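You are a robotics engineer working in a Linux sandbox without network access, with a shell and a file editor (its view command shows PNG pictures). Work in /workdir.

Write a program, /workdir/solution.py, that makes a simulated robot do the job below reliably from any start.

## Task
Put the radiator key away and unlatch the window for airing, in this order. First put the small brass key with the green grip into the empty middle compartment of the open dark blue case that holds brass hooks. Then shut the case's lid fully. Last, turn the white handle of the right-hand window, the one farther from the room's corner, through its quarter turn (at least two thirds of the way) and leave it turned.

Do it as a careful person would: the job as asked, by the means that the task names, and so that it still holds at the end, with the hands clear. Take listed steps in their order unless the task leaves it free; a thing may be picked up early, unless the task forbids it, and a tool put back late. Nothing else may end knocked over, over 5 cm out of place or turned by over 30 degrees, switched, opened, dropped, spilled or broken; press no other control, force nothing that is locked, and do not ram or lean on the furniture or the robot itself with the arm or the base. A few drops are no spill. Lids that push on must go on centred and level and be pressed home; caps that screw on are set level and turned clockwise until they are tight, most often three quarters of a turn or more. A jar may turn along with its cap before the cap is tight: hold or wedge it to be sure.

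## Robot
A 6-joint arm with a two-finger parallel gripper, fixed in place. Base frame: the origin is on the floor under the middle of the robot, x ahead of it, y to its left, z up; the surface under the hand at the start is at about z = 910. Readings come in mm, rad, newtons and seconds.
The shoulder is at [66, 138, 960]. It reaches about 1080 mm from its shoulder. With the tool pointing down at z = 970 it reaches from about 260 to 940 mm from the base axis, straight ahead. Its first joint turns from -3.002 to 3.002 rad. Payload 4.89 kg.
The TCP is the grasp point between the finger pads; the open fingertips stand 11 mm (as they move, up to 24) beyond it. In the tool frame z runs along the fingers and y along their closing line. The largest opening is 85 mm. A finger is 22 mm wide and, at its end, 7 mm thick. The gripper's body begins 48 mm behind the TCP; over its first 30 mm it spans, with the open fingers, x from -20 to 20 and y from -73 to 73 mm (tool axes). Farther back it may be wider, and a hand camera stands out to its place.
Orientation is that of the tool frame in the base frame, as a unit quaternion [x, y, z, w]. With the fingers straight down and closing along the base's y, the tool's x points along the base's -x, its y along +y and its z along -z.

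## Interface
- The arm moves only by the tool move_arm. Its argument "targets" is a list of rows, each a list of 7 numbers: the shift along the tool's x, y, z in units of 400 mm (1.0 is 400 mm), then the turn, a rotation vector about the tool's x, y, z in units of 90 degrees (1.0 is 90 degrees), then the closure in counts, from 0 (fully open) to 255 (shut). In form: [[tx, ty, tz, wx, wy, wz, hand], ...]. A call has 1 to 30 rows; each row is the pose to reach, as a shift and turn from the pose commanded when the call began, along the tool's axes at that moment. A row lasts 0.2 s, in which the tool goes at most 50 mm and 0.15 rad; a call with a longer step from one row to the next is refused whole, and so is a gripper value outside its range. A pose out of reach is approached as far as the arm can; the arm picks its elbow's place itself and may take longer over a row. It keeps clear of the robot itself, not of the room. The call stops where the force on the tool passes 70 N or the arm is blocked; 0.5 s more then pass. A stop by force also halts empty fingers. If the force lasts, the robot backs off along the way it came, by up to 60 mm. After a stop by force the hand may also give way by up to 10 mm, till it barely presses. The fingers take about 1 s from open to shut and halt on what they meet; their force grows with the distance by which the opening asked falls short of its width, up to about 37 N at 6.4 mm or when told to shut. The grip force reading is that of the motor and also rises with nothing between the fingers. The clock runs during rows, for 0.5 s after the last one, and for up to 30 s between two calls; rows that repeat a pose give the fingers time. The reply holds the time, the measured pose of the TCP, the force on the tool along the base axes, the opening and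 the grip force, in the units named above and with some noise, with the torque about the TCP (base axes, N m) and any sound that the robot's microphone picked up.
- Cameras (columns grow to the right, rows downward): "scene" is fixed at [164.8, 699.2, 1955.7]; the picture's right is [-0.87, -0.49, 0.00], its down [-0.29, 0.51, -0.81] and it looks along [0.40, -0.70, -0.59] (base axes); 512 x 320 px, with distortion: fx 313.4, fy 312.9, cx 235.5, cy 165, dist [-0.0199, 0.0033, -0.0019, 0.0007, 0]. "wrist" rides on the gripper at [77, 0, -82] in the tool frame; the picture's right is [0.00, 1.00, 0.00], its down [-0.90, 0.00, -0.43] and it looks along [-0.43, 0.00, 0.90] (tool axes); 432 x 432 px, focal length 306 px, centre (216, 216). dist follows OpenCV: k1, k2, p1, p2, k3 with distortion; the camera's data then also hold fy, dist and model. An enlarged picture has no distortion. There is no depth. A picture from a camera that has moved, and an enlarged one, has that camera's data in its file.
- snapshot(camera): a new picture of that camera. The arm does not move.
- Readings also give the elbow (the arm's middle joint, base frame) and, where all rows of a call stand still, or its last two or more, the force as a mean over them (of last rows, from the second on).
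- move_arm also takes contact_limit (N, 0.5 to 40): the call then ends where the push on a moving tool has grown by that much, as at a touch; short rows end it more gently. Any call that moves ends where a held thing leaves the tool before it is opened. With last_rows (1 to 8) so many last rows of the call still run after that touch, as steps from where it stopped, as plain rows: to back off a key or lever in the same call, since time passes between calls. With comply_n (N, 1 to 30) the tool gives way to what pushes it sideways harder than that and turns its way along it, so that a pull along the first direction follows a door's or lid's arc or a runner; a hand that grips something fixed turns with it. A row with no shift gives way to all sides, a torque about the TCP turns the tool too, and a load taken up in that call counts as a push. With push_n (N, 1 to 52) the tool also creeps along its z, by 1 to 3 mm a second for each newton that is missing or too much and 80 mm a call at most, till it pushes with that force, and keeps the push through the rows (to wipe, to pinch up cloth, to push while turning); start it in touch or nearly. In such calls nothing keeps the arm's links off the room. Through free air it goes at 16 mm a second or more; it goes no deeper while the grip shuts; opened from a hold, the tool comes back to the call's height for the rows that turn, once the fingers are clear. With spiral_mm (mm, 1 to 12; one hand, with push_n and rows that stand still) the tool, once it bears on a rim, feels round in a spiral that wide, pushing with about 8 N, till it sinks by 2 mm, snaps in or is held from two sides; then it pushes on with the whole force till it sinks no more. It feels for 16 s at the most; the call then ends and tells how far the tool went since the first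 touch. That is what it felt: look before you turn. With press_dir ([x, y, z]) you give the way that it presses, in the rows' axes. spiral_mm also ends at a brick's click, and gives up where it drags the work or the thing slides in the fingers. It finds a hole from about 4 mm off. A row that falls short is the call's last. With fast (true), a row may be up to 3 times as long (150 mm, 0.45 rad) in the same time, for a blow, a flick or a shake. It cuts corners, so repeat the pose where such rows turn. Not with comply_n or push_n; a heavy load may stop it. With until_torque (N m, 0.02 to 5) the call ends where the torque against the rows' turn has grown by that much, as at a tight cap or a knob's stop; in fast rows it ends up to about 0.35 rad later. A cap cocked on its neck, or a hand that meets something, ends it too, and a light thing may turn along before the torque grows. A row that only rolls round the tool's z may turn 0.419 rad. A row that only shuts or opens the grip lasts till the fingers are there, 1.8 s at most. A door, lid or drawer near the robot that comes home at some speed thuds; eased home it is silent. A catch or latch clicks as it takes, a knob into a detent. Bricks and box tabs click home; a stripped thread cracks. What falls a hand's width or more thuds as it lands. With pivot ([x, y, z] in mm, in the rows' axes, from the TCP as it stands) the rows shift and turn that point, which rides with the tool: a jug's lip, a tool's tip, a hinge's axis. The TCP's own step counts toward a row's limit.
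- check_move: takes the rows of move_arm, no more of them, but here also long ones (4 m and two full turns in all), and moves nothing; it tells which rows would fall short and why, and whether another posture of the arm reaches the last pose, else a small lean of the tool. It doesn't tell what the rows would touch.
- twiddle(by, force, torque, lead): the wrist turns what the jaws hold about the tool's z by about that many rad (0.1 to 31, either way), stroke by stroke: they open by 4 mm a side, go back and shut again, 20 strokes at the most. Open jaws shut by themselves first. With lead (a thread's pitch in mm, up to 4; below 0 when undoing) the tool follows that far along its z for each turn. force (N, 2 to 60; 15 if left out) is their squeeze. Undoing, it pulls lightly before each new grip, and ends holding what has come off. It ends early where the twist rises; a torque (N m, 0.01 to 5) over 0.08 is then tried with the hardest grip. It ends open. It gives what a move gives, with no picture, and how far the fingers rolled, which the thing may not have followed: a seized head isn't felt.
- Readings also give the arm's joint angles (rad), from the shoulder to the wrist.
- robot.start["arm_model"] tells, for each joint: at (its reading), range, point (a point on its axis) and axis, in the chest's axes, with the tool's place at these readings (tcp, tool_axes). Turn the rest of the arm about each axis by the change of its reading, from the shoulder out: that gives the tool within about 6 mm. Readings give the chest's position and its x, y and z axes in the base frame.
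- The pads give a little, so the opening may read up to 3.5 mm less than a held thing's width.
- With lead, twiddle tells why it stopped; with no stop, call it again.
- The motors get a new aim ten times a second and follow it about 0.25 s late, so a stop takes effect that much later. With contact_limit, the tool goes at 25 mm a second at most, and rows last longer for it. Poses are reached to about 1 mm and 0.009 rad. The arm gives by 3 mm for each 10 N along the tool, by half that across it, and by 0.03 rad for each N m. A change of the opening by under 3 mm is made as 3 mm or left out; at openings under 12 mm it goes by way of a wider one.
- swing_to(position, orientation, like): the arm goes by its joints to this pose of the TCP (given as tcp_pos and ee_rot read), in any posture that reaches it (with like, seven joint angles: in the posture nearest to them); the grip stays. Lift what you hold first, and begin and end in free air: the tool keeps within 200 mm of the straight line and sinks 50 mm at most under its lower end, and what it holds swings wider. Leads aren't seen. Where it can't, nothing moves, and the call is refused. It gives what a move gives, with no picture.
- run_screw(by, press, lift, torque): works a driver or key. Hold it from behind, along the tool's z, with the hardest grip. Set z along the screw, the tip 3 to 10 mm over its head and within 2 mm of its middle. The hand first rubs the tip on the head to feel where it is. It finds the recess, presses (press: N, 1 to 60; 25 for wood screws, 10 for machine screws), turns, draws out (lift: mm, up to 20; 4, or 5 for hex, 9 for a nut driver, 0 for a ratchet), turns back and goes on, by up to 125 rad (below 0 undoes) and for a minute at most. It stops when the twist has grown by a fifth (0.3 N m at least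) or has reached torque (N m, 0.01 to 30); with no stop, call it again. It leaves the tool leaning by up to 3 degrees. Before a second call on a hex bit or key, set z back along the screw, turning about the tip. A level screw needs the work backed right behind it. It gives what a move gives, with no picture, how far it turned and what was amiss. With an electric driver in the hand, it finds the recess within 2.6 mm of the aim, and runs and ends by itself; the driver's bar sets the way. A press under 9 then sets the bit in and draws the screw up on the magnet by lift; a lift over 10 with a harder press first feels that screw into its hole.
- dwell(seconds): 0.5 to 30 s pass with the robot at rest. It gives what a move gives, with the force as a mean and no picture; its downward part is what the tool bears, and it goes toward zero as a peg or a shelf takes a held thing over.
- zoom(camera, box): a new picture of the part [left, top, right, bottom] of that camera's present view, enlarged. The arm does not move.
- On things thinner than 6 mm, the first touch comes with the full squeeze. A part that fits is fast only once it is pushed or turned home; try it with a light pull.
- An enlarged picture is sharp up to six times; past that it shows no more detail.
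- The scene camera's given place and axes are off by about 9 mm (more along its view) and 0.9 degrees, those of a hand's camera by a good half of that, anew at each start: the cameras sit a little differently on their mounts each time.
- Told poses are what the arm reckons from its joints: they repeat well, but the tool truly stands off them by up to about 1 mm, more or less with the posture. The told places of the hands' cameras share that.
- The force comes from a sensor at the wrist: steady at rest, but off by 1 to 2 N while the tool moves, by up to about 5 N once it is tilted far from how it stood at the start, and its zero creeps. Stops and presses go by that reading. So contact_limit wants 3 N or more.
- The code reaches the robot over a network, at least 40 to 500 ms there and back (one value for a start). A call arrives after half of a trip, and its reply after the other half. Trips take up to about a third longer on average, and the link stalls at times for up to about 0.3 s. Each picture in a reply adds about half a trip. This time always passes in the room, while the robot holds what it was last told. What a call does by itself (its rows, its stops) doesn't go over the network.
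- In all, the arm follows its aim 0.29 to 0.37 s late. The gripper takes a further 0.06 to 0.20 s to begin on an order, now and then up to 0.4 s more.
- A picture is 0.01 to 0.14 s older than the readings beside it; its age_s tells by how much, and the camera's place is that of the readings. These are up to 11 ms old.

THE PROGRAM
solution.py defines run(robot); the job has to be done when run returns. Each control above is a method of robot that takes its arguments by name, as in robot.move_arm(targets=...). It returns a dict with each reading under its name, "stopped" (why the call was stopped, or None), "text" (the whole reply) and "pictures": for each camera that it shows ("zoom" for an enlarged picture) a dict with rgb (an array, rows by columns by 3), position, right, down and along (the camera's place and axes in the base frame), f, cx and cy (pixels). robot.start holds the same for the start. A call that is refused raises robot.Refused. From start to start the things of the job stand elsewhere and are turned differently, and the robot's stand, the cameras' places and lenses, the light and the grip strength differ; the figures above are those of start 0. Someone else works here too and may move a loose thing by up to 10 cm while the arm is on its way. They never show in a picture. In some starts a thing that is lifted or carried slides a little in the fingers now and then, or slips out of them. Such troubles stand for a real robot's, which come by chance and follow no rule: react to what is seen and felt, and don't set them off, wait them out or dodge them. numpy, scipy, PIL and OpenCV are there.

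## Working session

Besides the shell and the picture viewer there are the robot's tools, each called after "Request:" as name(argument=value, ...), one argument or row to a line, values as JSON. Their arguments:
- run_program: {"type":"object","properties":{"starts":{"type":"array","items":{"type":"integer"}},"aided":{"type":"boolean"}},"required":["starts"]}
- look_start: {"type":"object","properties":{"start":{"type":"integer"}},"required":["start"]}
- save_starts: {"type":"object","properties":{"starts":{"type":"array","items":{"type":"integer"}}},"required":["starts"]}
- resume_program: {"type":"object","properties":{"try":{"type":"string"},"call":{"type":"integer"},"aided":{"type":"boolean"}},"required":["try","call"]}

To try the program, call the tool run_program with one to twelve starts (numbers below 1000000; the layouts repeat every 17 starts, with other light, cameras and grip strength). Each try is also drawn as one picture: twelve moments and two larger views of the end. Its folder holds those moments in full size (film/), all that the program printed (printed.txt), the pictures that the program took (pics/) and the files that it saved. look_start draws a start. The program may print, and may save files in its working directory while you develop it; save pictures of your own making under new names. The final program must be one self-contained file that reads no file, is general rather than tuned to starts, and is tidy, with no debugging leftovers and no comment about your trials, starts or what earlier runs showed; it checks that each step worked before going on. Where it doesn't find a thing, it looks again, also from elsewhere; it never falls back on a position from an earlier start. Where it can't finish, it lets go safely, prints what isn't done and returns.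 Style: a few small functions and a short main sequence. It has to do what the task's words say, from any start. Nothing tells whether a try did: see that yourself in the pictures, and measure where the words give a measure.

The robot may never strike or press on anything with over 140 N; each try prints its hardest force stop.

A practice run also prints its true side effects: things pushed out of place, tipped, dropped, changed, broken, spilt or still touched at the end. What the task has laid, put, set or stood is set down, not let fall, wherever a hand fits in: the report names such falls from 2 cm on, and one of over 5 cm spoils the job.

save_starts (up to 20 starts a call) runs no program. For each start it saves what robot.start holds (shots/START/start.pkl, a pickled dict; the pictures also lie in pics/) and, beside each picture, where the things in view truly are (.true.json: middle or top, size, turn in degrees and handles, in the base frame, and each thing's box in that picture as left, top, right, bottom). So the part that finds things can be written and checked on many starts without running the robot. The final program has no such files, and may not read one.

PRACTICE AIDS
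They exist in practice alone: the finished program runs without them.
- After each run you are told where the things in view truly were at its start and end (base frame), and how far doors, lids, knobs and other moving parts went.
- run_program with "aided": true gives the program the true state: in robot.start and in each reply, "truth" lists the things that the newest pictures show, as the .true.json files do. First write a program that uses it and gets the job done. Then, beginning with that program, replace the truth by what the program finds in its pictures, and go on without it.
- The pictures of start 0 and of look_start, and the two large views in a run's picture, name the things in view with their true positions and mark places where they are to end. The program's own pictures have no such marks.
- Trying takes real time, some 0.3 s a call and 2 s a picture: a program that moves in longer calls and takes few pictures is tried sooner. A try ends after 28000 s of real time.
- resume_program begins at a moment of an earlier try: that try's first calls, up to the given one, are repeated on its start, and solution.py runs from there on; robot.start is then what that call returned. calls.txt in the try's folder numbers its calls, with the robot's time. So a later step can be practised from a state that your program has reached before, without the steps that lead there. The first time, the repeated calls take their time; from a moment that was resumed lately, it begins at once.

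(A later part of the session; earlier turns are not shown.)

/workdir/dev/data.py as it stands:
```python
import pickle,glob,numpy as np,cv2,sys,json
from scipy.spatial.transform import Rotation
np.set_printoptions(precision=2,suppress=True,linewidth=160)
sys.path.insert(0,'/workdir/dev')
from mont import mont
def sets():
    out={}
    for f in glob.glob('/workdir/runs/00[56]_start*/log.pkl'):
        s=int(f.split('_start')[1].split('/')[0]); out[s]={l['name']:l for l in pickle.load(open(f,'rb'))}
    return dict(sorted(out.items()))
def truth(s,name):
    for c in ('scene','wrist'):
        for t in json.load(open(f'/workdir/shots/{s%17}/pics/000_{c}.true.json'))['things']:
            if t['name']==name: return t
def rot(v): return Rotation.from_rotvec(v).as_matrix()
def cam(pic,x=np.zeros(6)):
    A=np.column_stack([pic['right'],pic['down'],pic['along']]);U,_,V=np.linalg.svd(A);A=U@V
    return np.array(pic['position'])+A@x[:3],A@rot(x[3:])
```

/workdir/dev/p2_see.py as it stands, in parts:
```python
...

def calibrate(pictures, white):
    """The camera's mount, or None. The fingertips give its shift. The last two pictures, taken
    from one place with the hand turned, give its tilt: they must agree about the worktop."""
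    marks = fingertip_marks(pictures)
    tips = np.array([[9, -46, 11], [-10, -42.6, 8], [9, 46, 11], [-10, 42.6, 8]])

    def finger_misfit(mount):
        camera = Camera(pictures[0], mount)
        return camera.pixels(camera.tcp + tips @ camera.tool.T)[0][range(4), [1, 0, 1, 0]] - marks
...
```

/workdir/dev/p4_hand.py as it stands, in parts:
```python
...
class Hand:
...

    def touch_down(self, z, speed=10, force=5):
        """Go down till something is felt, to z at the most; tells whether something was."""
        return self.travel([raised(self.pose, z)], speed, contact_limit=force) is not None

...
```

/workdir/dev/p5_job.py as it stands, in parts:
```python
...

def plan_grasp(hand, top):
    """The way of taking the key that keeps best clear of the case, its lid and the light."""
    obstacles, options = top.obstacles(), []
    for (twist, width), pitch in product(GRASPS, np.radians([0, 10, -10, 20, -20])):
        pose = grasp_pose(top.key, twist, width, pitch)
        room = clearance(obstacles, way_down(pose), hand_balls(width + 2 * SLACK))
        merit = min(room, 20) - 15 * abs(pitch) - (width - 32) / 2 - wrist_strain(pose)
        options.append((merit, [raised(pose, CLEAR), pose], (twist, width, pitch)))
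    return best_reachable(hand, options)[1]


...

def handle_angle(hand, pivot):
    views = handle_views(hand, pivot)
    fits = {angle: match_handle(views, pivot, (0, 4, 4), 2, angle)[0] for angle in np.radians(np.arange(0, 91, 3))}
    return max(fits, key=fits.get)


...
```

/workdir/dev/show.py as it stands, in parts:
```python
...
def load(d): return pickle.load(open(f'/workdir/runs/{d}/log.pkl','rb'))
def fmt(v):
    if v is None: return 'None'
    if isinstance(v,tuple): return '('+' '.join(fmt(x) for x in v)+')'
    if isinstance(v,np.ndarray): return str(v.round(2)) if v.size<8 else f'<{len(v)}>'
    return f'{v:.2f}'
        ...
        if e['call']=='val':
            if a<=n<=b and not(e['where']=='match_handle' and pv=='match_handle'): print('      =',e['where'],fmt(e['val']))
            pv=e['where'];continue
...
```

View /workdir/runs/009_start0/film.png

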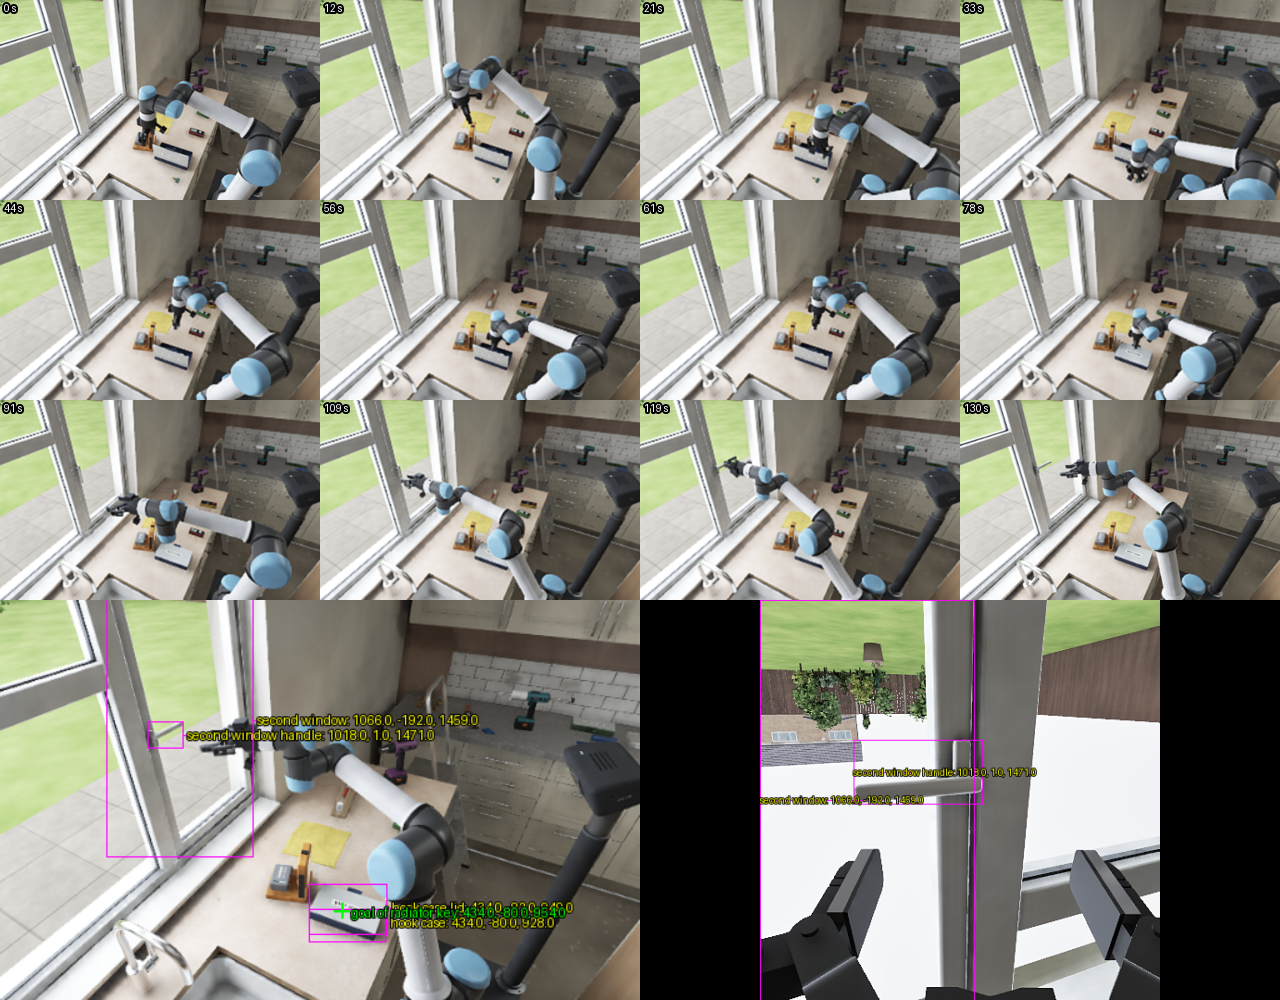

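Request:
run_program(
  starts=[1,2,3,4,5,6,7,8],
  aided=true,
)

```text
start 1: the program ran to its end; ended at 127 s after 63 calls; force stops 0; side effects: none; picture: runs/010_start1/film.png
truly, at the start (base frame, mm): radiator key middle [611.0, 128.0, 915.0], turned 138.0 degrees; hook case middle [449.0, 109.0, 928.0], turned 113.0 degrees; hook case lid middle [376.0, 78.0, 1016.0], turned to 100.0 degrees (shut 0.0, open 115.0); second window handle middle [1018.0, 32.0, 1448.0], turned to 0.0 degrees (shut 0.0, open 90.0); cup hook middle [438.0, 183.0, 917.0], turned 111.0 degrees; cup hook middle [401.0, 167.0, 917.0], turned 114.0 degrees; cup hook middle [507.0, 57.0, 917.0], turned 115.0 degrees; cup hook middle [478.0, 44.0, 917.0], turned 113.0 degrees; cup hook middle [446.0, 30.0, 917.0], turned 111.0 degrees; work light middle [662.0, -96.0, 995.0], turned -70.0 degrees; battery pack middle [688.0, -86.0, 953.0], turned -70.0 degrees; sink tap middle [835.0, 374.0, 992.0], turned to 0.0 degrees (shut 0.0, open 60.0)
truly, at the end (base frame, mm): hook case middle [449.0, 109.0, 928.0], turned 113.0 degrees; hook case lid middle [451.0, 110.0, 949.0], turned to -0.0 degrees (shut 0.0, open 115.0); second window handle middle [1018.0, 1.0, 1471.0], turned to 89.0 degrees (shut 0.0, open 90.0); second window middle [1066.0, -192.0, 1459.0], turned to 0.0 degrees (shut 0.0, open 55.0)
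truly, parts that move: hook case lid turns from 0 (shut) to 115 (open) degrees: 100 at the start, -0 to 100 on the way, -0 at the end; second window handle turns from 0 (shut) to 90 (open) degrees: 0 at the start, 0 to 89 on the way, 89 at the end; sink tap turns from 0 (shut) to 60 (open) degrees: 0 at the start, 0 to 0 on the way, 0 at the end; work light switch turns from -7 (shut) to 7 (open) degrees: -7 at the start, -7 to -7 on the way, -7 at the end; second window turns from 0 (shut) to 55 (open) degrees: 0 at the start, 0 to 0 on the way, 0 at the end
Done: the key is in the case, the lid is shut and the handle is turned.

start 2: the program ran to its end; ended at 141 s after 74 calls; force stops 0; side effects: none; picture: runs/010_start2/film.png
truly, at the start (base frame, mm): radiator key middle [480.0, 95.0, 915.0], turned -56.0 degrees; hook case middle [380.0, -26.0, 928.0], turned -174.0 degrees; hook case lid middle [389.0, -105.0, 1016.0], turned to 100.0 degrees (shut 0.0, open 115.0); second window handle middle [1018.0, 132.0, 1448.0], turned to 0.0 degrees (shut 0.0, open 90.0); work light switch middle [611.0, -14.0, 1084.0], turned to -7.0 degrees (shut -7.0, open 7.0); work light middle [662.0, 4.0, 995.0], turned -70.0 degrees; cup hook middle [447.0, 15.0, 917.0], turned -171.0 degrees; battery pack middle [688.0, 14.0, 953.0], turned -70.0 degrees; cup hook middle [450.0, -17.0, 917.0], turned -173.0 degrees; cup hook middle [455.0, -52.0, 917.0], turned -176.0 degrees
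truly, at the end (base frame, mm): hook case middle [380.0, -26.0, 928.0], turned -174.0 degrees; hook case lid middle [380.0, -24.0, 949.0], turned to -0.0 degrees (shut 0.0, open 115.0); second window handle middle [1018.0, 101.0, 1471.0], turned to 89.7 degrees (shut 0.0, open 90.0); second window middle [1066.0, -92.0, 1459.0], turned to 0.1 degrees (shut 0.0, open 55.0)
truly, parts that move: hook case lid turns from 0 (shut) to 115 (open) degrees: 100 at the start, -0 to 100 on the way, -0 at the end; second window handle turns from 0 (shut) to 90 (open) degrees: 0 at the start, 0 to 89.7 on the way, 89.7 at the end; work light switch turns from -7 (shut) to 7 (open) degrees: -7 at the start, -7 to -7 on the way, -7 at the end; left window unit door turns from 0 (shut) to 100 (open) degrees: 0 at the start, 0 to 0 on the way, 0 at the end; second window turns from 0 (shut) to 55 (open) degrees: 0 at the start, 0 to 0.1 on the way, 0.1 at the end
Done: the key is in the case, the lid is shut and the handle is turned.

start 3: the program ran to its end; ended at 124 s after 63 calls; force stops 0; side effects: none; picture: runs/010_start3/film.png
truly, at the start (base frame, mm): radiator key middle [535.0, 217.0, 915.0], turned 177.0 degrees; hook case middle [378.0, -49.0, 928.0], turned -172.0 degrees; hook case lid middle [389.0, -128.0, 1016.0], turned to 100.0 degrees (shut 0.0, open 115.0); second window handle middle [1018.0, 132.0, 1448.0], turned to 0.0 degrees (shut 0.0, open 90.0); work light switch middle [611.0, -14.0, 1084.0], turned to -7.0 degrees (shut -7.0, open 7.0); work light middle [662.0, 4.0, 995.0], turned -70.0 degrees; battery pack middle [688.0, 14.0, 953.0], turned -70.0 degrees; cup hook middle [444.0, -6.0, 917.0], turned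 -170.0 degrees; cup hook middle [448.0, -38.0, 917.0], turned -172.0 degrees; cup hook middle [453.0, -73.0, 917.0], turned -175.0 degrees
truly, at the end (base frame, mm): hook case middle [378.0, -49.0, 928.0], turned -172.0 degrees; hook case lid middle [378.0, -47.0, 949.0], turned to -0.0 degrees (shut 0.0, open 115.0); second window handle middle [1018.0, 101.0, 1471.0], turned to 89.2 degrees (shut 0.0, open 90.0); second window middle [1066.0, -92.0, 1459.0], turned to 0.0 degrees (shut 0.0, open 55.0)
truly, parts that move: hook case lid turns from 0 (shut) to 115 (open) degrees: 100 at the start, -0 to 100 on the way, -0 at the end; second window handle turns from 0 (shut) to 90 (open) degrees: 0 at the start, 0 to 89.2 on the way, 89.2 at the end; work light switch turns from -7 (shut) to 7 (open) degrees: -7 at the start, -7 to -7 on the way, -7 at the end; sink tap turns from 0 (shut) to 60 (open) degrees: 0 at the start, 0 to 0 on the way, 0 at the end; left window unit door turns from 0 (shut) to 100 (open) degrees: 0 at the start, 0 to 0 on the way, 0 at the end; second window turns from 0 (shut) to 55 (open) degrees: 0 at the start, 0 to 0 on the way, 0 at the end
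Done: the key is in the case, the lid is shut and the handle is turned.

start 4: the program ran to its end; ended at 131 s after 63 calls; force stops 0; side effects: none; picture: runs/010_start4/film.png
truly, at the start (base frame, mm): radiator key middle [545.0, 173.0, 915.0], turned -58.0 degrees; hook case middle [364.0, 223.0, 928.0], turned -98.0 degrees; hook case lid middle [444.0, 213.0, 1016.0], turned to 100.3 degrees (shut 0.0, open 115.0); second window handle middle [1018.0, 132.0, 1448.0], turned to 0.0 degrees (shut 0.0, open 90.0); work light switch middle [611.0, -14.0, 1084.0], turned to -7.0 degrees (shut -7.0, open 7.0); work light middle [662.0, 4.0, 995.0], turned -70.0 degrees; battery pack middle [688.0, 14.0, 953.0], turned -70.0 degrees; cup hook middle [368.0, 148.0, 917.0], turned -98.0 degrees; laser measure middle [370.0, -260.0, 924.0], turned 2.0 degrees
truly, at the end (base frame, mm): hook case middle [364.0, 223.0, 928.0], turned -98.0 degrees; hook case lid middle [362.0, 224.0, 949.0], turned to -0.0 degrees (shut 0.0, open 115.0); second window handle middle [1019.0, 101.0, 1471.0], turned to 89.9 degrees (shut 0.0, open 90.0); second window middle [1066.0, -92.0, 1459.0], turned to 0.1 degrees (shut 0.0, open 55.0)
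truly, parts that move: hook case lid turns from 0 (shut) to 115 (open) degrees: 100.3 at the start, -0 to 100.3 on the way, -0 at the end; second window handle turns from 0 (shut) to 90 (open) degrees: 0 at the start, 0 to 89.9 on the way, 89.9 at the end; work light switch turns from -7 (shut) to 7 (open) degrees: -7 at the start, -7 to -7 on the way, -7 at the end; sink tap turns from 0 (shut) to 60 (open) degrees: 0 at the start, 0 to 0 on the way, 0 at the end; second window turns from 0 (shut) to 55 (open) degrees: 0 at the start, 0 to 0.1 on the way, 0.1 at the end
Done: the key is in the case, the lid is shut and the handle is turned.

start 5: the program ran to its end; ended at 135 s after 71 calls; force stops 0; side effects: none; picture: runs/010_start5/film.png
truly, at the start (base frame, mm): radiator key middle [570.0, 105.0, 915.0], turned 73.0 degrees; hook case middle [397.0, 13.0, 928.0], turned 0.0 degrees; hook case lid middle [396.0, 86.0, 1017.0], turned to 94.6 degrees (shut 0.0, open 115.0); second window handle middle [1018.0, 32.0, 1448.0], turned to 0.0 degrees (shut 0.0, open 90.0); work light switch middle [611.0, -114.0, 1084.0], turned to -7.0 degrees (shut -7.0, open 7.0); cup hook middle [468.0, 34.0, 917.0], turned 1.0 degrees; cup hook middle [468.0, -6.0, 917.0], turned -2.0 degrees; work light middle [662.0, -96.0, 995.0], turned -70.0 degrees; battery pack middle [688.0, -86.0, 953.0], turned -70.0 degrees
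truly, at the end (base frame, mm): hook case middle [397.0, 13.0, 928.0], turned 0.0 degrees; hook case lid middle [397.0, 10.0, 949.0], turned to -0.0 degrees (shut 0.0, open 115.0); second window handle middle [1018.0, 1.0, 1470.0], turned to 88.6 degrees (shut 0.0, open 90.0); second window middle [1066.0, -192.0, 1459.0], turned to 0.0 degrees (shut 0.0, open 55.0)
truly, parts that move: hook case lid turns from 0 (shut) to 115 (open) degrees: 94.6 at the start, -0 to 94.6 on the way, -0 at the end; second window handle turns from 0 (shut) to 90 (open) degrees: 0 at the start, 0 to 88.6 on the way, 88.6 at the end; work light switch turns from -7 (shut) to 7 (open) degrees: -7 at the start, -7 to -7 on the way, -7 at the end; sink tap turns from 0 (shut) to 60 (open) degrees: 0 at the start, 0 to 0 on the way, 0 at the end; second window turns from 0 (shut) to 55 (open) degrees: 0 at the start, 0 to 0 on the way, 0 at the end
Done: the key is in the case, the lid is shut and the handle is turned.

start 6: the program ran to its end; ended at 130 s after 63 calls; force stops 0; side effects: none; picture: runs/010_start6/film.png
truly, at the start (base frame, mm): radiator key middle [522.0, 96.0, 915.0], turned 19.0 degrees; hook case middle [435.0, -67.0, 928.0], turned -104.0 degrees; hook case lid middle [512.0, -87.0, 1016.0], turned to 100.0 degrees (shut 0.0, open 115.0); second window handle middle [1018.0, 32.0, 1448.0], turned to 0.0 degrees (shut 0.0, open 90.0); cup hook middle [486.0, -6.0, 917.0], turned -107.0 degrees; cup hook middle [451.0, 2.0, 917.0], turned -104.0 degrees; cup hook middle [420.0, 10.0, 917.0], turned -102.0 degrees; work light middle [662.0, -96.0, 995.0], turned -70.0 degrees; battery pack middle [688.0, -86.0, 953.0], turned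 -70.0 degrees
truly, at the end (base frame, mm): hook case middle [435.0, -67.0, 928.0], turned -104.0 degrees; hook case lid middle [433.0, -66.0, 949.0], turned to -0.0 degrees (shut 0.0, open 115.0); second window handle middle [1018.0, 1.0, 1471.0], turned to 89.6 degrees (shut 0.0, open 90.0); second window middle [1066.0, -192.0, 1459.0], turned to 0.0 degrees (shut 0.0, open 55.0)
truly, parts that move: hook case lid turns from 0 (shut) to 115 (open) degrees: 100 at the start, -0 to 100 on the way, -0 at the end; second window handle turns from 0 (shut) to 90 (open) degrees: 0 at the start, 0 to 89.6 on the way, 89.6 at the end; work light switch turns from -7 (shut) to 7 (open) degrees: -7 at the start, -7 to -7 on the way, -7 at the end; sink tap turns from 0 (shut) to 60 (open) degrees: 0 at the start, 0 to 0 on the way, 0 at the end; laser measure key slides from 0 (shut) to 4 (open) mm: -0 at the start, -0 to -0 on the way, -0 at the end; second window turns from 0 (shut) to 55 (open) degrees: 0 at the start, 0 to 0 on the way, 0 at the end
Done: the key is in the case, the lid is shut and the handle is turned.

start 7: the program ran to its end; ended at 145 s after 64 calls; force stops 0; side effects: none; picture: runs/010_start7/film.png
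truly, at the start (base frame, mm): radiator key middle [496.0, 9.0, 915.0], turned -17.0 degrees; hook case middle [375.0, -136.0, 928.0], turned 18.0 degrees; hook case lid middle [350.0, -60.0, 1016.0], turned to 100.0 degrees (shut 0.0, open 115.0); second window handle middle [1018.0, 32.0, 1448.0], turned to 0.0 degrees (shut 0.0, open 90.0); work light switch middle [611.0, -114.0, 1084.0], turned to -7.0 degrees (shut -7.0, open 7.0); work light middle [662.0, -96.0, 995.0], turned -70.0 degrees; cup hook middle [436.0, -93.0, 917.0], turned 19.0 degrees; battery pack middle [688.0, -86.0, 953.0], turned -70.0 degrees; cup hook middle [450.0, -131.0, 917.0], turned 16.0 degrees
truly, at the end (base frame, mm): hook case middle [375.0, -136.0, 928.0], turned 18.0 degrees; hook case lid middle [376.0, -138.0, 949.0], turned to -0.0 degrees (shut 0.0, open 115.0); second window handle middle [1018.0, 1.0, 1471.0], turned to 89.1 degrees (shut 0.0, open 90.0); second window middle [1066.0, -192.0, 1459.0], turned to 0.0 degrees (shut 0.0, open 55.0)
truly, parts that move: hook case lid turns from 0 (shut) to 115 (open) degrees: 100 at the start, -0 to 100 on the way, -0 at the end; second window handle turns from 0 (shut) to 90 (open) degrees: 0 at the start, 0 to 89.1 on the way, 89.1 at the end; work light switch turns from -7 (shut) to 7 (open) degrees: -7 at the start, -7 to -7 on the way, -7 at the end; laser measure key slides from 0 (shut) to 4 (open) mm: -0 at the start, -0 to -0 on the way, -0 at the end; second window turns from 0 (shut) to 55 (open) degrees: 0 at the start, 0 to 0 on the way, 0 at the end
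Done: the key is in the case, the lid is shut and the handle is turned.

start 8: the program ran to its end; ended at 145 s after 71 calls; force stops 0; side effects: none; picture: runs/010_start8/film.png
truly, at the start (base frame, mm): radiator key middle [452.0, 136.0, 915.0], turned -174.0 degrees; hook case middle [427.0, -70.0, 928.0], turned 41.0 degrees; hook case lid middle [374.0, -10.0, 1016.0], turned to 100.0 degrees (shut 0.0, open 115.0); second window handle middle [1018.0, 82.0, 1448.0], turned to 0.0 degrees (shut 0.0, open 90.0); work light switch middle [611.0, -64.0, 1084.0], turned to -7.0 degrees (shut -7.0, open 7.0); work light middle [662.0, -46.0, 995.0], turned -70.0 degrees; cup hook middle [467.0, -7.0, 917.0], turned 42.0 degrees; cup hook middle [494.0, -36.0, 917.0], turned 39.0 degrees; battery pack middle [688.0, -36.0, 953.0], turned -70.0 degrees
truly, at the end (base frame, mm): hook case middle [427.0, -70.0, 928.0], turned 41.0 degrees; hook case lid middle [429.0, -72.0, 949.0], turned to -0.0 degrees (shut 0.0, open 115.0); second window handle middle [1018.0, 51.0, 1471.0], turned to 90.0 degrees (shut 0.0, open 90.0); second window middle [1066.0, -142.0, 1459.0], turned to 0.0 degrees (shut 0.0, open 55.0)
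truly, parts that move: hook case lid turns from 0 (shut) to 115 (open) degrees: 100 at the start, -0 to 100 on the way, -0 at the end; second window handle turns from 0 (shut) to 90 (open) degrees: 0 at the start, 0 to 90 on the way, 90 at the end; work light switch turns from -7 (shut) to 7 (open) degrees: -7 at the start, -7 to -7 on the way, -7 at the end; sink tap turns from 0 (shut) to 60 (open) degrees: 0 at the start, 0 to 0 on the way, 0 at the end; second window turns from 0 (shut) to 55 (open) degrees: 0 at the start, 0 to 0 on the way, 0 at the end
Done: the key is in the case, the lid is shut and the handle is turned.
```

```bash
cd /workdir/dev; cat > brief.py <<'E'
from show import *
import re
for d in sys.argv[1:]:
  for f in sorted(glob.glob(f'/workdir/runs/{d}*/log.pkl'),key=lambda f:int(f.split('_start')[1].split('/')[0])):
    L=pickle.load(open(f,'rb'));name=f.split('/')[3]
    heard=[];keys=[];cases=[];out=[];n=0;keyend=None;mh=[];gaps=[]
    for e in L:
        if e['call']=='val':
            if e['where']=='calibrate': out.append('cal'+fmt(e['val']))
            if e['where']=='plan_grasp': out.append('gr'+fmt(e['val']))
            if e['where']=='match_handle': mh.append(e['val'][0])
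            if e['where']=='handle_angle': out.append('ang'+fmt(np.degrees(e['val'])))
            continue
        n+=1;r=e['r']
        for l in r['text'].split('\n'):
            if l.startswith('heard'): heard.append((n,e['where'].split('/')[-1],l[7:40]))
        if r.get('stopped') and 'touch_down' not in e['where']: heard.append((n,e['where'].split('/')[-1],r['stopped'][:90]))
        T={t['name']:t for t in r.get('truth') or []}
        if 'hook case' in T:
            c=T['hook case'];p=(round(c['centre'][0]),round(c['centre'][1]),round(c['yaw']))
            if not cases or np.abs(np.subtract(p,cases[-1][1])).max()>2: cases.append((n,p))
        if 'radiator key' in T:
            k=T['radiator key'];p=(round(k['centre'][0]),round(k['centre'][1]),round(k['yaw']))
            if k['centre'][2]<917 and (not keys or np.abs(np.subtract(p,keys[-1][1])).max()>2): keys.append((n,p))
            if 'hook case' in T:
                keyend=(rot([0,0,-np.radians(c['yaw'])])@(np.array(k['centre'])-c['centre'])).round(0),round(k['yaw']-c['yaw'])%360,k['tilt']
    print(name,*out,'mh',np.round(mh[:2]+[max(mh[2:],default=0)],2),'\n    keys',keys,'cases',cases,'end',keyend,*heard)
E
python3 brief.py 009 010
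```

```text
009_start0 cal[ -6.32  -0.43 -11.38  -4.97  -9.02] gr(-1.57 40.00 0.00) ang90.00 mh [0.91 0.94 0.94] 
    keys [(1, (355, 67, -5))] cases [(1, (434, -80, 5))] end (array([ 0., -7., -9.]), 90, 0)
010_start1 cal[-1.13 -2.95  5.19  0.89 14.7 ] gr(3.14 32.00 0.00) ang90.00 mh [0.9  0.94 0.92] 
    keys [(1, (611, 128, 138))] cases [(1, (449, 109, 113))] end (array([ 3., -3., -9.]), 0, 0)
010_start2 cal[ 1.39  2.99 -1.64  3.18  8.64] gr(0.00 32.00 0.00) gr(1.57 40.00 -0.17) gr(0.00 32.00 0.00) ang90.00 mh [0.88 0.94 0.94] 
    keys [(1, (480, 95, -56)), (15, (511, 55, -61)), (16, (514, 51, -60)), (17, (529, 33, -62))] cases [(1, (380, -26, -174))] end (array([ 0., -6., -9.]), 180, 0)
010_start3 cal[-3.05 -1.35  0.44  5.21 -1.59] gr(3.14 32.00 0.00) ang90.00 mh [0.87 0.92 0.89] 
    keys [(1, (535, 217, 177))] cases [(1, (378, -49, -172))] end (array([ 3., -7., -9.]), 0, 0)
010_start4 cal[  0.53   0.94   0.25 -14.34  -8.38] gr(3.14 32.00 0.00) ang90.00 mh [0.86 0.95 0.94] 
    keys [(1, (545, 173, -58))] cases [(1, (364, 223, -98))] end (array([ 2., -4., -9.]), 0, 0) (41, 'touch_down', 'thud')
010_start5 cal[ 1.14  1.13 -1.51  1.37 -1.19] gr(0.00 32.00 0.17) gr(0.00 32.00 0.17) ang90.00 mh [0.88 0.94 0.94] 
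    keys [(1, (570, 105, 73)), (15, (588, 165, 58)), (16, (592, 178, 56))] cases [(1, (397, 13, 0))] end (array([  1., -11.,  -9.]), 1, 0)
010_start6 cal[-1.4   2.59  2.99 -5.71  3.55] gr(-1.57 40.00 0.00) ang90.00 mh [0.85 0.91 0.91] 
    keys [(1, (522, 96, 19))] cases [(1, (435, -67, -104))] end (array([15., 20., -9.]), 90, 0)
010_start7 cal[-1.66  0.34 -1.5   0.95 -0.67] gr(-1.57 40.00 -0.17) ang90.00 mh [0.87 0.95 0.96] 
    keys [(1, (496, 9, -17))] cases [(1, (375, -136, 18))] end (array([ 0., -6., -9.]), 91, 0)
010_start8 cal[-2.38  0.15  3.32 -0.9   9.65] gr(3.14 32.00 0.17) gr(3.14 32.00 0.00) ang90.00 mh [0.72 0.9  0.83] 
    keys [(1, (452, 136, -174)), (15, (534, 165, -166)), (16, (541, 167, -165))] cases [(1, (427, -70, 41))] end (array([-2., -8., -9.]), 182, 0)
```

Request:
run_program(
  starts=[9,10,11,12,13,14,15,16],
  aided=true,
)

```text
start 9: the program ran to its end; ended at 129 s after 62 calls; force stops 0; side effects: none; picture: runs/011_start9/film.png
truly, at the start (base frame, mm): radiator key middle [312.0, 182.0, 915.0], turned 7.0 degrees; hook case middle [382.0, 42.0, 928.0], turned 16.0 degrees; hook case lid middle [365.0, 102.0, 1017.0], turned to 86.1 degrees (shut 0.0, open 115.0); second window handle middle [1018.0, 132.0, 1448.0], turned to 0.0 degrees (shut 0.0, open 90.0); work light switch middle [611.0, -14.0, 1084.0], turned to -7.0 degrees (shut -7.0, open 7.0); cup hook middle [457.0, 43.0, 917.0], turned 13.0 degrees; work light middle [662.0, 4.0, 995.0], turned -70.0 degrees; battery pack middle [688.0, 14.0, 953.0], turned -70.0 degrees
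truly, at the end (base frame, mm): hook case middle [382.0, 42.0, 928.0], turned 16.0 degrees; hook case lid middle [383.0, 40.0, 949.0], turned to -0.0 degrees (shut 0.0, open 115.0); second window handle middle [1019.0, 101.0, 1471.0], turned to 90.0 degrees (shut 0.0, open 90.0); second window middle [1066.0, -92.0, 1459.0], turned to 0.1 degrees (shut 0.0, open 55.0)
truly, parts that move: hook case lid turns from 0 (shut) to 115 (open) degrees: 86.1 at the start, -0 to 86.1 on the way, -0 at the end; second window handle turns from 0 (shut) to 90 (open) degrees: 0 at the start, 0 to 90 on the way, 90 at the end; work light switch turns from -7 (shut) to 7 (open) degrees: -7 at the start, -7 to -7 on the way, -7 at the end; second window turns from 0 (shut) to 55 (open) degrees: 0 at the start, 0 to 0.1 on the way, 0.1 at the end
Done: the key is in the case, the lid is shut and the handle is turned.

start 10: the program ran to its end; ended at 136 s after 63 calls; force stops 0; side effects: none; picture: runs/011_start10/film.png
truly, at the start (base frame, mm): radiator key middle [388.0, -63.0, 915.0], turned -171.0 degrees; hook case middle [340.0, -216.0, 928.0], turned -89.0 degrees; hook case lid middle [420.0, -215.0, 1016.0], turned to 100.0 degrees (shut 0.0, open 115.0); second window handle middle [1018.0, 32.0, 1448.0], turned to 0.0 degrees (shut 0.0, open 90.0); work light switch middle [611.0, -114.0, 1084.0], turned to -7.0 degrees (shut -7.0, open 7.0); work light middle [662.0, -96.0, 995.0], turned -70.0 degrees; battery pack middle [688.0, -86.0, 953.0], turned -70.0 degrees; cup hook middle [373.0, -144.0, 917.0], turned -92.0 degrees
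truly, at the end (base frame, mm): hook case middle [340.0, -216.0, 928.0], turned -90.0 degrees; hook case lid middle [338.0, -216.0, 949.0], turned to -0.0 degrees (shut 0.0, open 115.0); second window handle middle [1019.0, 1.0, 1471.0], turned to 89.7 degrees (shut 0.0, open 90.0); second window middle [1066.0, -192.0, 1459.0], turned to 0.1 degrees (shut 0.0, open 55.0)
truly, parts that move: hook case lid turns from 0 (shut) to 115 (open) degrees: 100 at the start, -0 to 100 on the way, -0 at the end; second window handle turns from 0 (shut) to 90 (open) degrees: 0 at the start, 0 to 89.7 on the way, 89.7 at the end; work light switch turns from -7 (shut) to 7 (open) degrees: -7 at the start, -7 to -7 on the way, -7 at the end; left window unit door turns from 0 (shut) to 100 (open) degrees: 0 at the start, 0 to 0 on the way, 0 at the end; laser measure key slides from 0 (shut) to 4 (open) mm: -0 at the start, -0 to -0 on the way, -0 at the end; damp meter switch turns from -7 (shut) to 7 (open) degrees: -7 at the start, -7 to -7 on the way, -7 at the end; second window turns from 0 (shut) to 55 (open) degrees: 0 at the start, 0 to 0.1 on the way, 0.1 at the end
Done: the key is in the case, the lid is shut and the handle is turned.

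start 11: the program ran to its end; ended at 122 s after 63 calls; force stops 0; side effects: none; picture: runs/011_start11/film.png
truly, at the start (base frame, mm): radiator key middle [621.0, 101.0, 915.0], turned 18.0 degrees; hook case middle [376.0, -142.0, 928.0], turned -180.0 degrees; hook case lid middle [376.0, -222.0, 1016.0], turned to 100.0 degrees (shut 0.0, open 115.0); second window handle middle [1018.0, 32.0, 1448.0], turned to 0.0 degrees (shut 0.0, open 90.0); work light switch middle [611.0, -114.0, 1084.0], turned to -7.0 degrees (shut -7.0, open 7.0); work light middle [662.0, -96.0, 995.0], turned -70.0 degrees; battery pack middle [688.0, -86.0, 953.0], turned -70.0 degrees; cup hook middle [447.0, -108.0, 917.0], turned -177.0 degrees; cup hook middle [447.0, -141.0, 917.0], turned -180.0 degrees
truly, at the end (base frame, mm): hook case middle [376.0, -142.0, 928.0], turned -180.0 degrees; hook case lid middle [376.0, -140.0, 949.0], turned to -0.0 degrees (shut 0.0, open 115.0); second window handle middle [1019.0, 1.0, 1470.0], turned to 88.4 degrees (shut 0.0, open 90.0); second window middle [1066.0, -192.0, 1459.0], turned to 0.1 degrees (shut 0.0, open 55.0)
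truly, parts that move: hook case lid turns from 0 (shut) to 115 (open) degrees: 100 at the start, -0 to 100 on the way, -0 at the end; second window handle turns from 0 (shut) to 90 (open) degrees: 0 at the start, 0 to 88.4 on the way, 88.4 at the end; work light switch turns from -7 (shut) to 7 (open) degrees: -7 at the start, -7 to -7 on the way, -7 at the end; sink tap turns from 0 (shut) to 60 (open) degrees: 0 at the start, 0 to 0 on the way, 0 at the end; left window unit door turns from 0 (shut) to 100 (open) degrees: 0 at the start, 0 to 0 on the way, 0 at the end; second window turns from 0 (shut) to 55 (open) degrees: 0 at the start, 0 to 0.1 on the way, 0.1 at the end
Done: the key is in the case, the lid is shut and the handle is turned.

start 12: the program ran to its end; ended at 138 s after 71 calls; force stops 0; side effects: none; picture: runs/011_start12/film.png
truly, at the start (base frame, mm): radiator key middle [360.0, 19.0, 915.0], turned -4.0 degrees; hook case middle [378.0, -204.0, 928.0], turned -7.0 degrees; hook case lid middle [387.0, -125.0, 1016.0], turned to 100.0 degrees (shut 0.0, open 115.0); second window handle middle [1018.0, 32.0, 1448.0], turned to 0.0 degrees (shut 0.0, open 90.0); work light switch middle [611.0, -114.0, 1084.0], turned to -7.0 degrees (shut -7.0, open 7.0); work light middle [662.0, -96.0, 995.0], turned -70.0 degrees; battery pack middle [688.0, -86.0, 953.0], turned -70.0 degrees
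truly, at the end (base frame, mm): hook case middle [378.0, -204.0, 928.0], turned -7.0 degrees; hook case lid middle [378.0, -206.0, 949.0], turned to -0.0 degrees (shut 0.0, open 115.0); second window handle middle [1018.0, 1.0, 1471.0], turned to 89.4 degrees (shut 0.0, open 90.0); second window middle [1066.0, -192.0, 1459.0], turned to 0.1 degrees (shut 0.0, open 55.0)
truly, parts that move: hook case lid turns from 0 (shut) to 115 (open) degrees: 100 at the start, -0 to 100 on the way, -0 at the end; second window handle turns from 0 (shut) to 90 (open) degrees: 0 at the start, 0 to 89.4 on the way, 89.4 at the end; work light switch turns from -7 (shut) to 7 (open) degrees: -7 at the start, -7 to -7 on the way, -7 at the end; sink tap turns from 0 (shut) to 60 (open) degrees: 0 at the start, 0 to 0 on the way, 0 at the end; left window unit door turns from 0 (shut) to 100 (open) degrees: 0 at the start, 0 to 0 on the way, 0 at the end; laser measure key slides from 0 (shut) to 4 (open) mm: -0 at the start, -0 to -0 on the way, -0 at the end; second window turns from 0 (shut) to 55 (open) degrees: 0 at the start, 0 to 0.1 on the way, 0.1 at the end
Done: the key is in the case, the lid is shut and the handle is turned.

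start 13: the program ran to its end; ended at 128 s after 63 calls; force stops 0; side effects: none; picture: runs/011_start13/film.png
truly, at the start (base frame, mm): radiator key middle [533.0, 296.0, 915.0], turned 159.0 degrees; hook case middle [417.0, -33.0, 928.0], turned 148.0 degrees; hook case lid middle [374.0, -100.0, 1016.0], turned to 100.0 degrees (shut 0.0, open 115.0); second window handle middle [1018.0, 182.0, 1448.0], turned to 0.0 degrees (shut 0.0, open 90.0); work light switch middle [611.0, 36.0, 1084.0], turned to -7.0 degrees (shut -7.0, open 7.0); work light middle [662.0, 54.0, 995.0], turned -70.0 degrees; battery pack middle [688.0, 64.0, 953.0], turned -70.0 degrees; cup hook middle [366.0, 22.0, 917.0], turned 146.0 degrees; cup hook middle [495.0, -42.0, 917.0], turned 150.0 degrees; cup hook middle [477.0, -70.0, 917.0], turned 148.0 degrees
truly, at the end (base frame, mm): hook case middle [417.0, -33.0, 928.0], turned 148.0 degrees; hook case lid middle [418.0, -31.0, 949.0], turned to -0.0 degrees (shut 0.0, open 115.0); second window handle middle [1019.0, 151.0, 1471.0], turned to 89.5 degrees (shut 0.0, open 90.0); second window middle [1066.0, -42.0, 1459.0], turned to 0.1 degrees (shut 0.0, open 55.0)
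truly, parts that move: hook case lid turns from 0 (shut) to 115 (open) degrees: 100 at the start, -0 to 100 on the way, -0 at the end; second window handle turns from 0 (shut) to 90 (open) degrees: 0 at the start, 0 to 89.5 on the way, 89.5 at the end; work light switch turns from -7 (shut) to 7 (open) degrees: -7 at the start, -7 to -7 on the way, -7 at the end; sink tap turns from 0 (shut) to 60 (open) degrees: 0 at the start, 0 to 0 on the way, 0 at the end; laser measure key slides from 0 (shut) to 4 (open) mm: -0 at the start, -0 to -0 on the way, -0 at the end; second window turns from 0 (shut) to 55 (open) degrees: 0 at the start, 0 to 0.1 on the way, 0.1 at the end
Done: the key is in the case, the lid is shut and the handle is turned.

start 14: the program ran to its end; ended at 145 s after 63 calls; force stops 0; side effects: none; picture: runs/011_start14/film.png
truly, at the start (base frame, mm): radiator key middle [425.0, 130.0, 915.0], turned 40.0 degrees; hook case middle [445.0, -93.0, 928.0], turned -67.0 degrees; hook case lid middle [519.0, -62.0, 1016.0], turned to 100.0 degrees (shut 0.0, open 115.0); second window handle middle [1018.0, 132.0, 1448.0], turned to 0.0 degrees (shut 0.0, open 90.0); work light switch middle [611.0, -14.0, 1084.0], turned to -7.0 degrees (shut -7.0, open 7.0); work light middle [662.0, 4.0, 995.0], turned -70.0 degrees; battery pack middle [688.0, 14.0, 953.0], turned -70.0 degrees; cup hook middle [449.0, -14.0, 917.0], turned -70.0 degrees; cup hook middle [417.0, -28.0, 917.0], turned -67.0 degrees; cup hook middle [387.0, -41.0, 917.0], turned -65.0 degrees
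truly, at the end (base frame, mm): hook case middle [445.0, -93.0, 928.0], turned -67.0 degrees; hook case lid middle [443.0, -94.0, 949.0], turned to -0.0 degrees (shut 0.0, open 115.0); second window handle middle [1018.0, 101.0, 1471.0], turned to 89.6 degrees (shut 0.0, open 90.0); second window middle [1066.0, -92.0, 1459.0], turned to 0.0 degrees (shut 0.0, open 55.0)
truly, parts that move: hook case lid turns from 0 (shut) to 115 (open) degrees: 100 at the start, -0 to 100 on the way, -0 at the end; second window handle turns from 0 (shut) to 90 (open) degrees: 0 at the start, 0 to 89.6 on the way, 89.6 at the end; work light switch turns from -7 (shut) to 7 (open) degrees: -7 at the start, -7 to -7 on the way, -7 at the end; laser measure key slides from 0 (shut) to 4 (open) mm: -0 at the start, -0 to -0 on the way, -0 at the end; damp meter switch turns from -7 (shut) to 7 (open) degrees: -7 at the start, -7 to -7 on the way, -7 at the end; second window turns from 0 (shut) to 55 (open) degrees: 0 at the start, 0 to 0 on the way, 0 at the end
Done: the key is in the case, the lid is shut and the handle is turned.

start 15: the program ran to its end; ended at 131 s after 63 calls; force stops 0; side effects: none; picture: runs/011_start15/film.png
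truly, at the start (base frame, mm): radiator key middle [417.0, 17.0, 915.0], turned 107.0 degrees; hook case middle [406.0, -301.0, 928.0], turned 92.0 degrees; hook case lid middle [326.0, -304.0, 1016.0], turned to 100.0 degrees (shut 0.0, open 115.0); second window handle middle [1018.0, 32.0, 1448.0], turned to 0.0 degrees (shut 0.0, open 90.0); work light switch middle [611.0, -114.0, 1084.0], turned to -7.0 degrees (shut -7.0, open 7.0); work light middle [662.0, -96.0, 995.0], turned -70.0 degrees; battery pack middle [688.0, -86.0, 953.0], turned -70.0 degrees; cup hook middle [422.0, -228.0, 917.0], turned 90.0 degrees
truly, at the end (base frame, mm): hook case middle [406.0, -301.0, 928.0], turned 93.0 degrees; hook case lid middle [408.0, -301.0, 949.0], turned to -0.0 degrees (shut 0.0, open 115.0); second window handle middle [1019.0, 1.0, 1471.0], turned to 89.6 degrees (shut 0.0, open 90.0); second window middle [1066.0, -192.0, 1459.0], turned to 0.1 degrees (shut 0.0, open 55.0)
truly, parts that move: hook case lid turns from 0 (shut) to 115 (open) degrees: 100 at the start, -0 to 100 on the way, -0 at the end; second window handle turns from 0 (shut) to 90 (open) degrees: 0 at the start, 0 to 89.6 on the way, 89.6 at the end; work light switch turns from -7 (shut) to 7 (open) degrees: -7 at the start, -7 to -7 on the way, -7 at the end; laser measure key slides from 0 (shut) to 4 (open) mm: -0 at the start, -0 to -0 on the way, -0 at the end; damp meter switch turns from -7 (shut) to 7 (open) degrees: -7 at the start, -7 to -7 on the way, -7 at the end; second window turns from 0 (shut) to 55 (open) degrees: 0 at the start, 0 to 0.1 on the way, 0.1 at the end
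Done: the key is in the case, the lid is shut and the handle is turned.

start 16: the program ran to its end; ended at 126 s after 63 calls; force stops 0; side effects: none; picture: runs/011_start16/film.png
truly, at the start (base frame, mm): radiator key middle [606.0, 251.0, 915.0], turned 97.0 degrees; hook case middle [368.0, 61.0, 928.0], turned -136.0 degrees; hook case lid middle [423.0, 3.0, 1016.0], turned to 100.0 degrees (shut 0.0, open 115.0); second window handle middle [968.0, 182.0, 1448.0], turned to 0.0 degrees (shut 0.0, open 90.0); work light switch middle [561.0, 36.0, 1084.0], turned to -7.0 degrees (shut -7.0, open 7.0); cup hook middle [396.0, 134.0, 917.0], turned -134.0 degrees; cup hook middle [418.0, 111.0, 917.0], turned -136.0 degrees; cup hook middle [443.0, 86.0, 917.0], turned -139.0 degrees; cup hook middle [303.0, 25.0, 917.0], turned -138.0 degrees; work light middle [612.0, 54.0, 995.0], turned -70.0 degrees; cup hook middle [331.0, -4.0, 917.0], turned -135.0 degrees; battery pack middle [638.0, 64.0, 953.0], turned -70.0 degrees
truly, at the end (base frame, mm): hook case middle [368.0, 61.0, 928.0], turned -136.0 degrees; hook case lid middle [367.0, 63.0, 949.0], turned to -0.0 degrees (shut 0.0, open 115.0); second window handle middle [969.0, 151.0, 1471.0], turned to 89.2 degrees (shut 0.0, open 90.0); second window middle [1016.0, -42.0, 1459.0], turned to 0.2 degrees (shut 0.0, open 55.0)
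truly, parts that move: hook case lid turns from 0 (shut) to 115 (open) degrees: 100 at the start, -0 to 100 on the way, -0 at the end; second window handle turns from 0 (shut) to 90 (open) degrees: 0 at the start, 0 to 89.2 on the way, 89.2 at the end; work light switch turns from -7 (shut) to 7 (open) degrees: -7 at the start, -7 to -7 on the way, -7 at the end; sink tap turns from 0 (shut) to 60 (open) degrees: 0 at the start, 0 to 0 on the way, 0 at the end; second window turns from 0 (shut) to 55 (open) degrees: 0 at the start, 0 to 0.2 on the way, 0.2 at the end
Done: the key is in the case, the lid is shut and the handle is turned.
```

```bash
cd /workdir/dev; python3 brief.py 011; python3 show.py 010_start2 10 40; python3 show.py 010_start6 10 36
```

```text
011_start9 cal[-4.06  0.82 -4.2  -0.33  3.42] gr(0.00 32.00 0.00) ang90.00 mh [0.88 0.9  0.87] 
    keys [(1, (312, 182, 7))] cases [(1, (382, 42, 16))] end (array([  1., -19.,  -9.]), 0, 0)
011_start10 cal[ 1.85 -1.99 -3.87  4.22 -3.55] gr(1.57 40.00 -0.17) ang90.00 mh [0.9  0.9  0.89] 
    keys [(1, (388, -63, -171))] cases [(1, (340, -216, -89))] end (array([ -0., -12.,  -9.]), 272, 0)
011_start11 cal[-1.09 -3.12 -2.85 -5.54 -3.76] gr(0.00 32.00 0.00) ang90.00 mh [0.9  0.92 0.93] 
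    keys [(1, (621, 101, 18))] cases [(1, (376, -142, -180))] end (array([-0., -7., -9.]), 181, 0)
011_start12 cal[ -3.98  -1.56   1.78 -11.65   4.31] gr(0.00 32.00 0.00) ang90.00 mh [0.88 0.91 0.87] 
    keys [(1, (360, 19, -4))] cases [(1, (378, -204, -7))] end (array([-1., -6., -9.]), 1, 0)
011_start13 cal[-2.27  0.26  2.7   1.14  1.62] gr(3.14 32.00 0.00) ang90.00 mh [0.87 0.95 0.94] 
    keys [(1, (533, 296, 159))] cases [(1, (417, -33, 148))] end (array([ 1., -4., -9.]), 359, 0)
011_start14 cal[ 3.65 -4.02 -0.31  8.8   1.46] gr(0.00 32.00 0.00) ang90.00 mh [0.83 0.93 0.96] 
    keys [(1, (425, 130, 40))] cases [(1, (445, -93, -67))] end (array([ 2., -3., -9.]), 0, 0)
011_start15 cal[ -1.44   4.95   7.26  -5.17 -14.48] gr(3.14 32.00 0.00) ang90.00 mh [0.82 0.92 0.9 ] 
    keys [(1, (417, 17, 107))] cases [(1, (406, -301, 92))] end (array([-1., -1., -9.]), 359, 0)
011_start16 cal[-1.58  0.47  1.39 -4.29  3.36] gr(0.00 32.00 0.00) ang90.00 mh [0.85 0.95 0.91] 
    keys [(1, (606, 251, 97))] cases [(1, (368, 61, -136))] end (array([-3., -3., -9.]), 180, 0)
      = plan_grasp (0.00 32.00 0.00)
11 pick_key/approach_key 19.1 [476.6, 102.7, 1154.9] g 46.4  
12 PIC 
      = find_key ([474.89 102.83 915.  ] -0.95)
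13 pick_key/approach_key 21.8 [474.9, 102.0, 1040.1] g 46.4  
14 PIC 
      = find_key ([474.69 102.86 915.  ] -0.96)
15 pick_key/approach_key 23.9 [475.1, 102.9, 974.5] g 46.4  key:[511, 55, 915],-61,t0 case:[380, -26, 928],-174,t0 lid:100.0 handle:0.0
16 PIC key:[514, 51, 915],-60,t0 case:[380, -26, 928],-174,t0 lid:100.0 handle:0.0
      = find_key ([507.56  61.43 915.  ] -1.05)
17 pick_key/approach_key/rise 26.4 [474.6, 103.7, 1155.0] g 46.4  key:[529, 33, 915],-62,t0 case:[380, -26, 928],-174,t0 lid:100.0 handle:0.0
      = plan_grasp (1.57 40.00 -0.17)
19 pick_key/approach_key 30.4 [505.5, 47.3, 1155.7] g 54.4  
20 PIC 
      = find_key ([524.52  41.83 915.  ] -1.05)
      = plan_grasp (0.00 32.00 0.00)
22 pick_key/approach_key 34.8 [525.1, 41.3, 1154.8] g 46.4  
23 PIC 
      = find_key ([524.23  41.15 915.  ] -1.06)
24 pick_key/approach_key 37.5 [524.0, 41.8, 1039.7] g 46.4  
25 PIC 
      = find_key ([524.17  41.45 915.  ] -1.06)
26 pick_key/approach_key 39.6 [524.6, 41.2, 975.5] g 46.4  
27 PIC 
      = find_key ([524.1   41.48 915.  ] -1.04)
28 pick_key 41.4 [523.9, 41.4, 948.3] g 46.4  
29 pick_key/touch_down 44.2 [523.9, 41.5, 931.3] g 46.4 stopped in row 11: the force on the tool changed by as much as was ask 
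30 pick_key 45.3 [523.7, 41.5, 934.5] g 46.4  
31 pick_key/grip 47.1 [523.7, 41.5, 934.6] g 31.9  key:[529, 33, 915],-60,t0 case:[380, -26, 928],-174,t0 lid:100.0 handle:0.0
32 set_key_down/rise 50.9 [524.1, 41.9, 1154.6] g 31.9  key:[529, 33, 1135],-60,t0 case:[380, -26, 928],-174,t0 lid:100.0 handle:0.0
      = plan_release [370.16 -24.47 938.5    0.1    0.     0.  ]
34 set_key_down/watch_case 54.7 [379.7, -17.0, 1200.2] g 31.9  key:[390, -16, 1181],6,t0 case:[380, -26, 928],-174,t0 lid:100.0 handle:0.0
35 PIC 
      = fit_case (380.03 -27.56 -3.04 1.72)
      = plan_release [369.25 -20.64 938.5    0.1    0.     0.  ]
37 set_key_down 59.4 [368.3, -21.2, 989.1] g 31.9  key:[379, -21, 970],6,t1 case:[380, -26, 928],-174,t0 lid:100.0 handle:0.0
38 set_key_down 61.7 [369.2, -21.0, 958.3] g 31.9  key:[379, -20, 939],6,t0 case:[380, -26, 928],-174,t0 lid:100.0 handle:0.0
39 set_key_down/touch_down 64.8 [369.1, -21.1, 938.5] g 31.9 stopped in row 12: the force on the tool changed by as much as was ask key:[379, -20, 919],6,t0 case:[380, -26, 928],-174,t0 lid:100.0 handle:0.0
40 set_key_down/grip 66.1 [369.1, -21.1, 938.5] g 38.9  
      = plan_grasp (-1.57 40.00 0.00)
11 pick_key/approach_key 19.8 [524.3, 95.4, 1154.7] g 54.2  
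12 PIC 
      = find_key ([510.67  92.68 915.  ] 0.31)
13 pick_key/approach_key 22.5 [522.3, 96.8, 1039.7] g 54.2  
14 PIC 
      = find_key ([511.05  92.29 915.  ] 0.32)
15 pick_key/approach_key 24.6 [522.4, 95.7, 975.5] g 54.2  
16 PIC 
      = find_key ([511.01  92.25 915.  ] 0.32)
17 pick_key 26.4 [522.0, 95.5, 947.4] g 54.2  
18 pick_key/touch_down 29.3 [522.4, 95.8, 929.7] g 54.2 stopped in row 12: the force on the tool changed by as much as was ask 
19 pick_key 30.4 [521.3, 95.5, 933.0] g 54.2  
20 pick_key/grip 32.1 [521.3, 95.5, 933.0] g 40.0  key:[521, 96, 915],19,t0 case:[435, -67, 928],-104,t0 lid:100.0 handle:0.0
21 set_key_down/rise 35.9 [520.8, 96.0, 1155.0] g 40.0  key:[521, 96, 1137],18,t0 case:[435, -67, 928],-104,t0 lid:100.0 handle:0.0
      = plan_release [427.64 -66.94 937.    -1.81   0.     0.  ]
23 set_key_down/watch_case 40.4 [426.8, -66.8, 1199.7] g 40.0  key:[427, -66, 1182],-14,t0 case:[435, -67, 928],-104,t0 lid:100.0 handle:0.0
24 PIC 
      = fit_case (435.26 -68.22 -1.82 1.75)
      = plan_release [427.11 -66.15 937.    -1.82   0.     0.  ]
26 set_key_down 46.1 [426.9, -66.5, 987.1] g 40.0  key:[427, -66, 969],-14,t0 case:[435, -67, 928],-104,t0 lid:100.0 handle:0.0
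27 set_key_down 48.4 [427.6, -65.9, 957.0] g 40.0  key:[428, -66, 939],-14,t1 case:[435, -67, 928],-104,t0 lid:100.0 handle:0.0
28 set_key_down/touch_down 51.5 [428.0, -66.4, 937.3] g 40.0 stopped in row 12: the force on the tool changed by as much as was ask key:[428, -66, 919],-14,t0 case:[435, -67, 928],-104,t0 lid:100.0 handle:0.0
29 set_key_down/grip 52.8 [428.0, -66.4, 937.3] g 46.8  
30 set_key_down 54.8 [427.6, -65.6, 981.8] g 47.1  
31 set_key_down/rise 56.9 [427.0, -65.2, 1155.1] g 46.8  
32 watch_case 58.2 [425.1, -65.5, 1200.1] g 46.8  
33 PIC 
      = fit_case (435.24 -68.20 -1.82 1.75)
      = find_key ([417.02 -63.78 919.  ] 6.01)
34 watch_case 59.9 [426.4, -66.1, 1199.9] g 46.8  
35 PIC 
      = fit_case (435.30 -68.42 -1.82 1.74)
36 grip 62.4 [426.4, -66.2, 1200.0] g 0.0  
```

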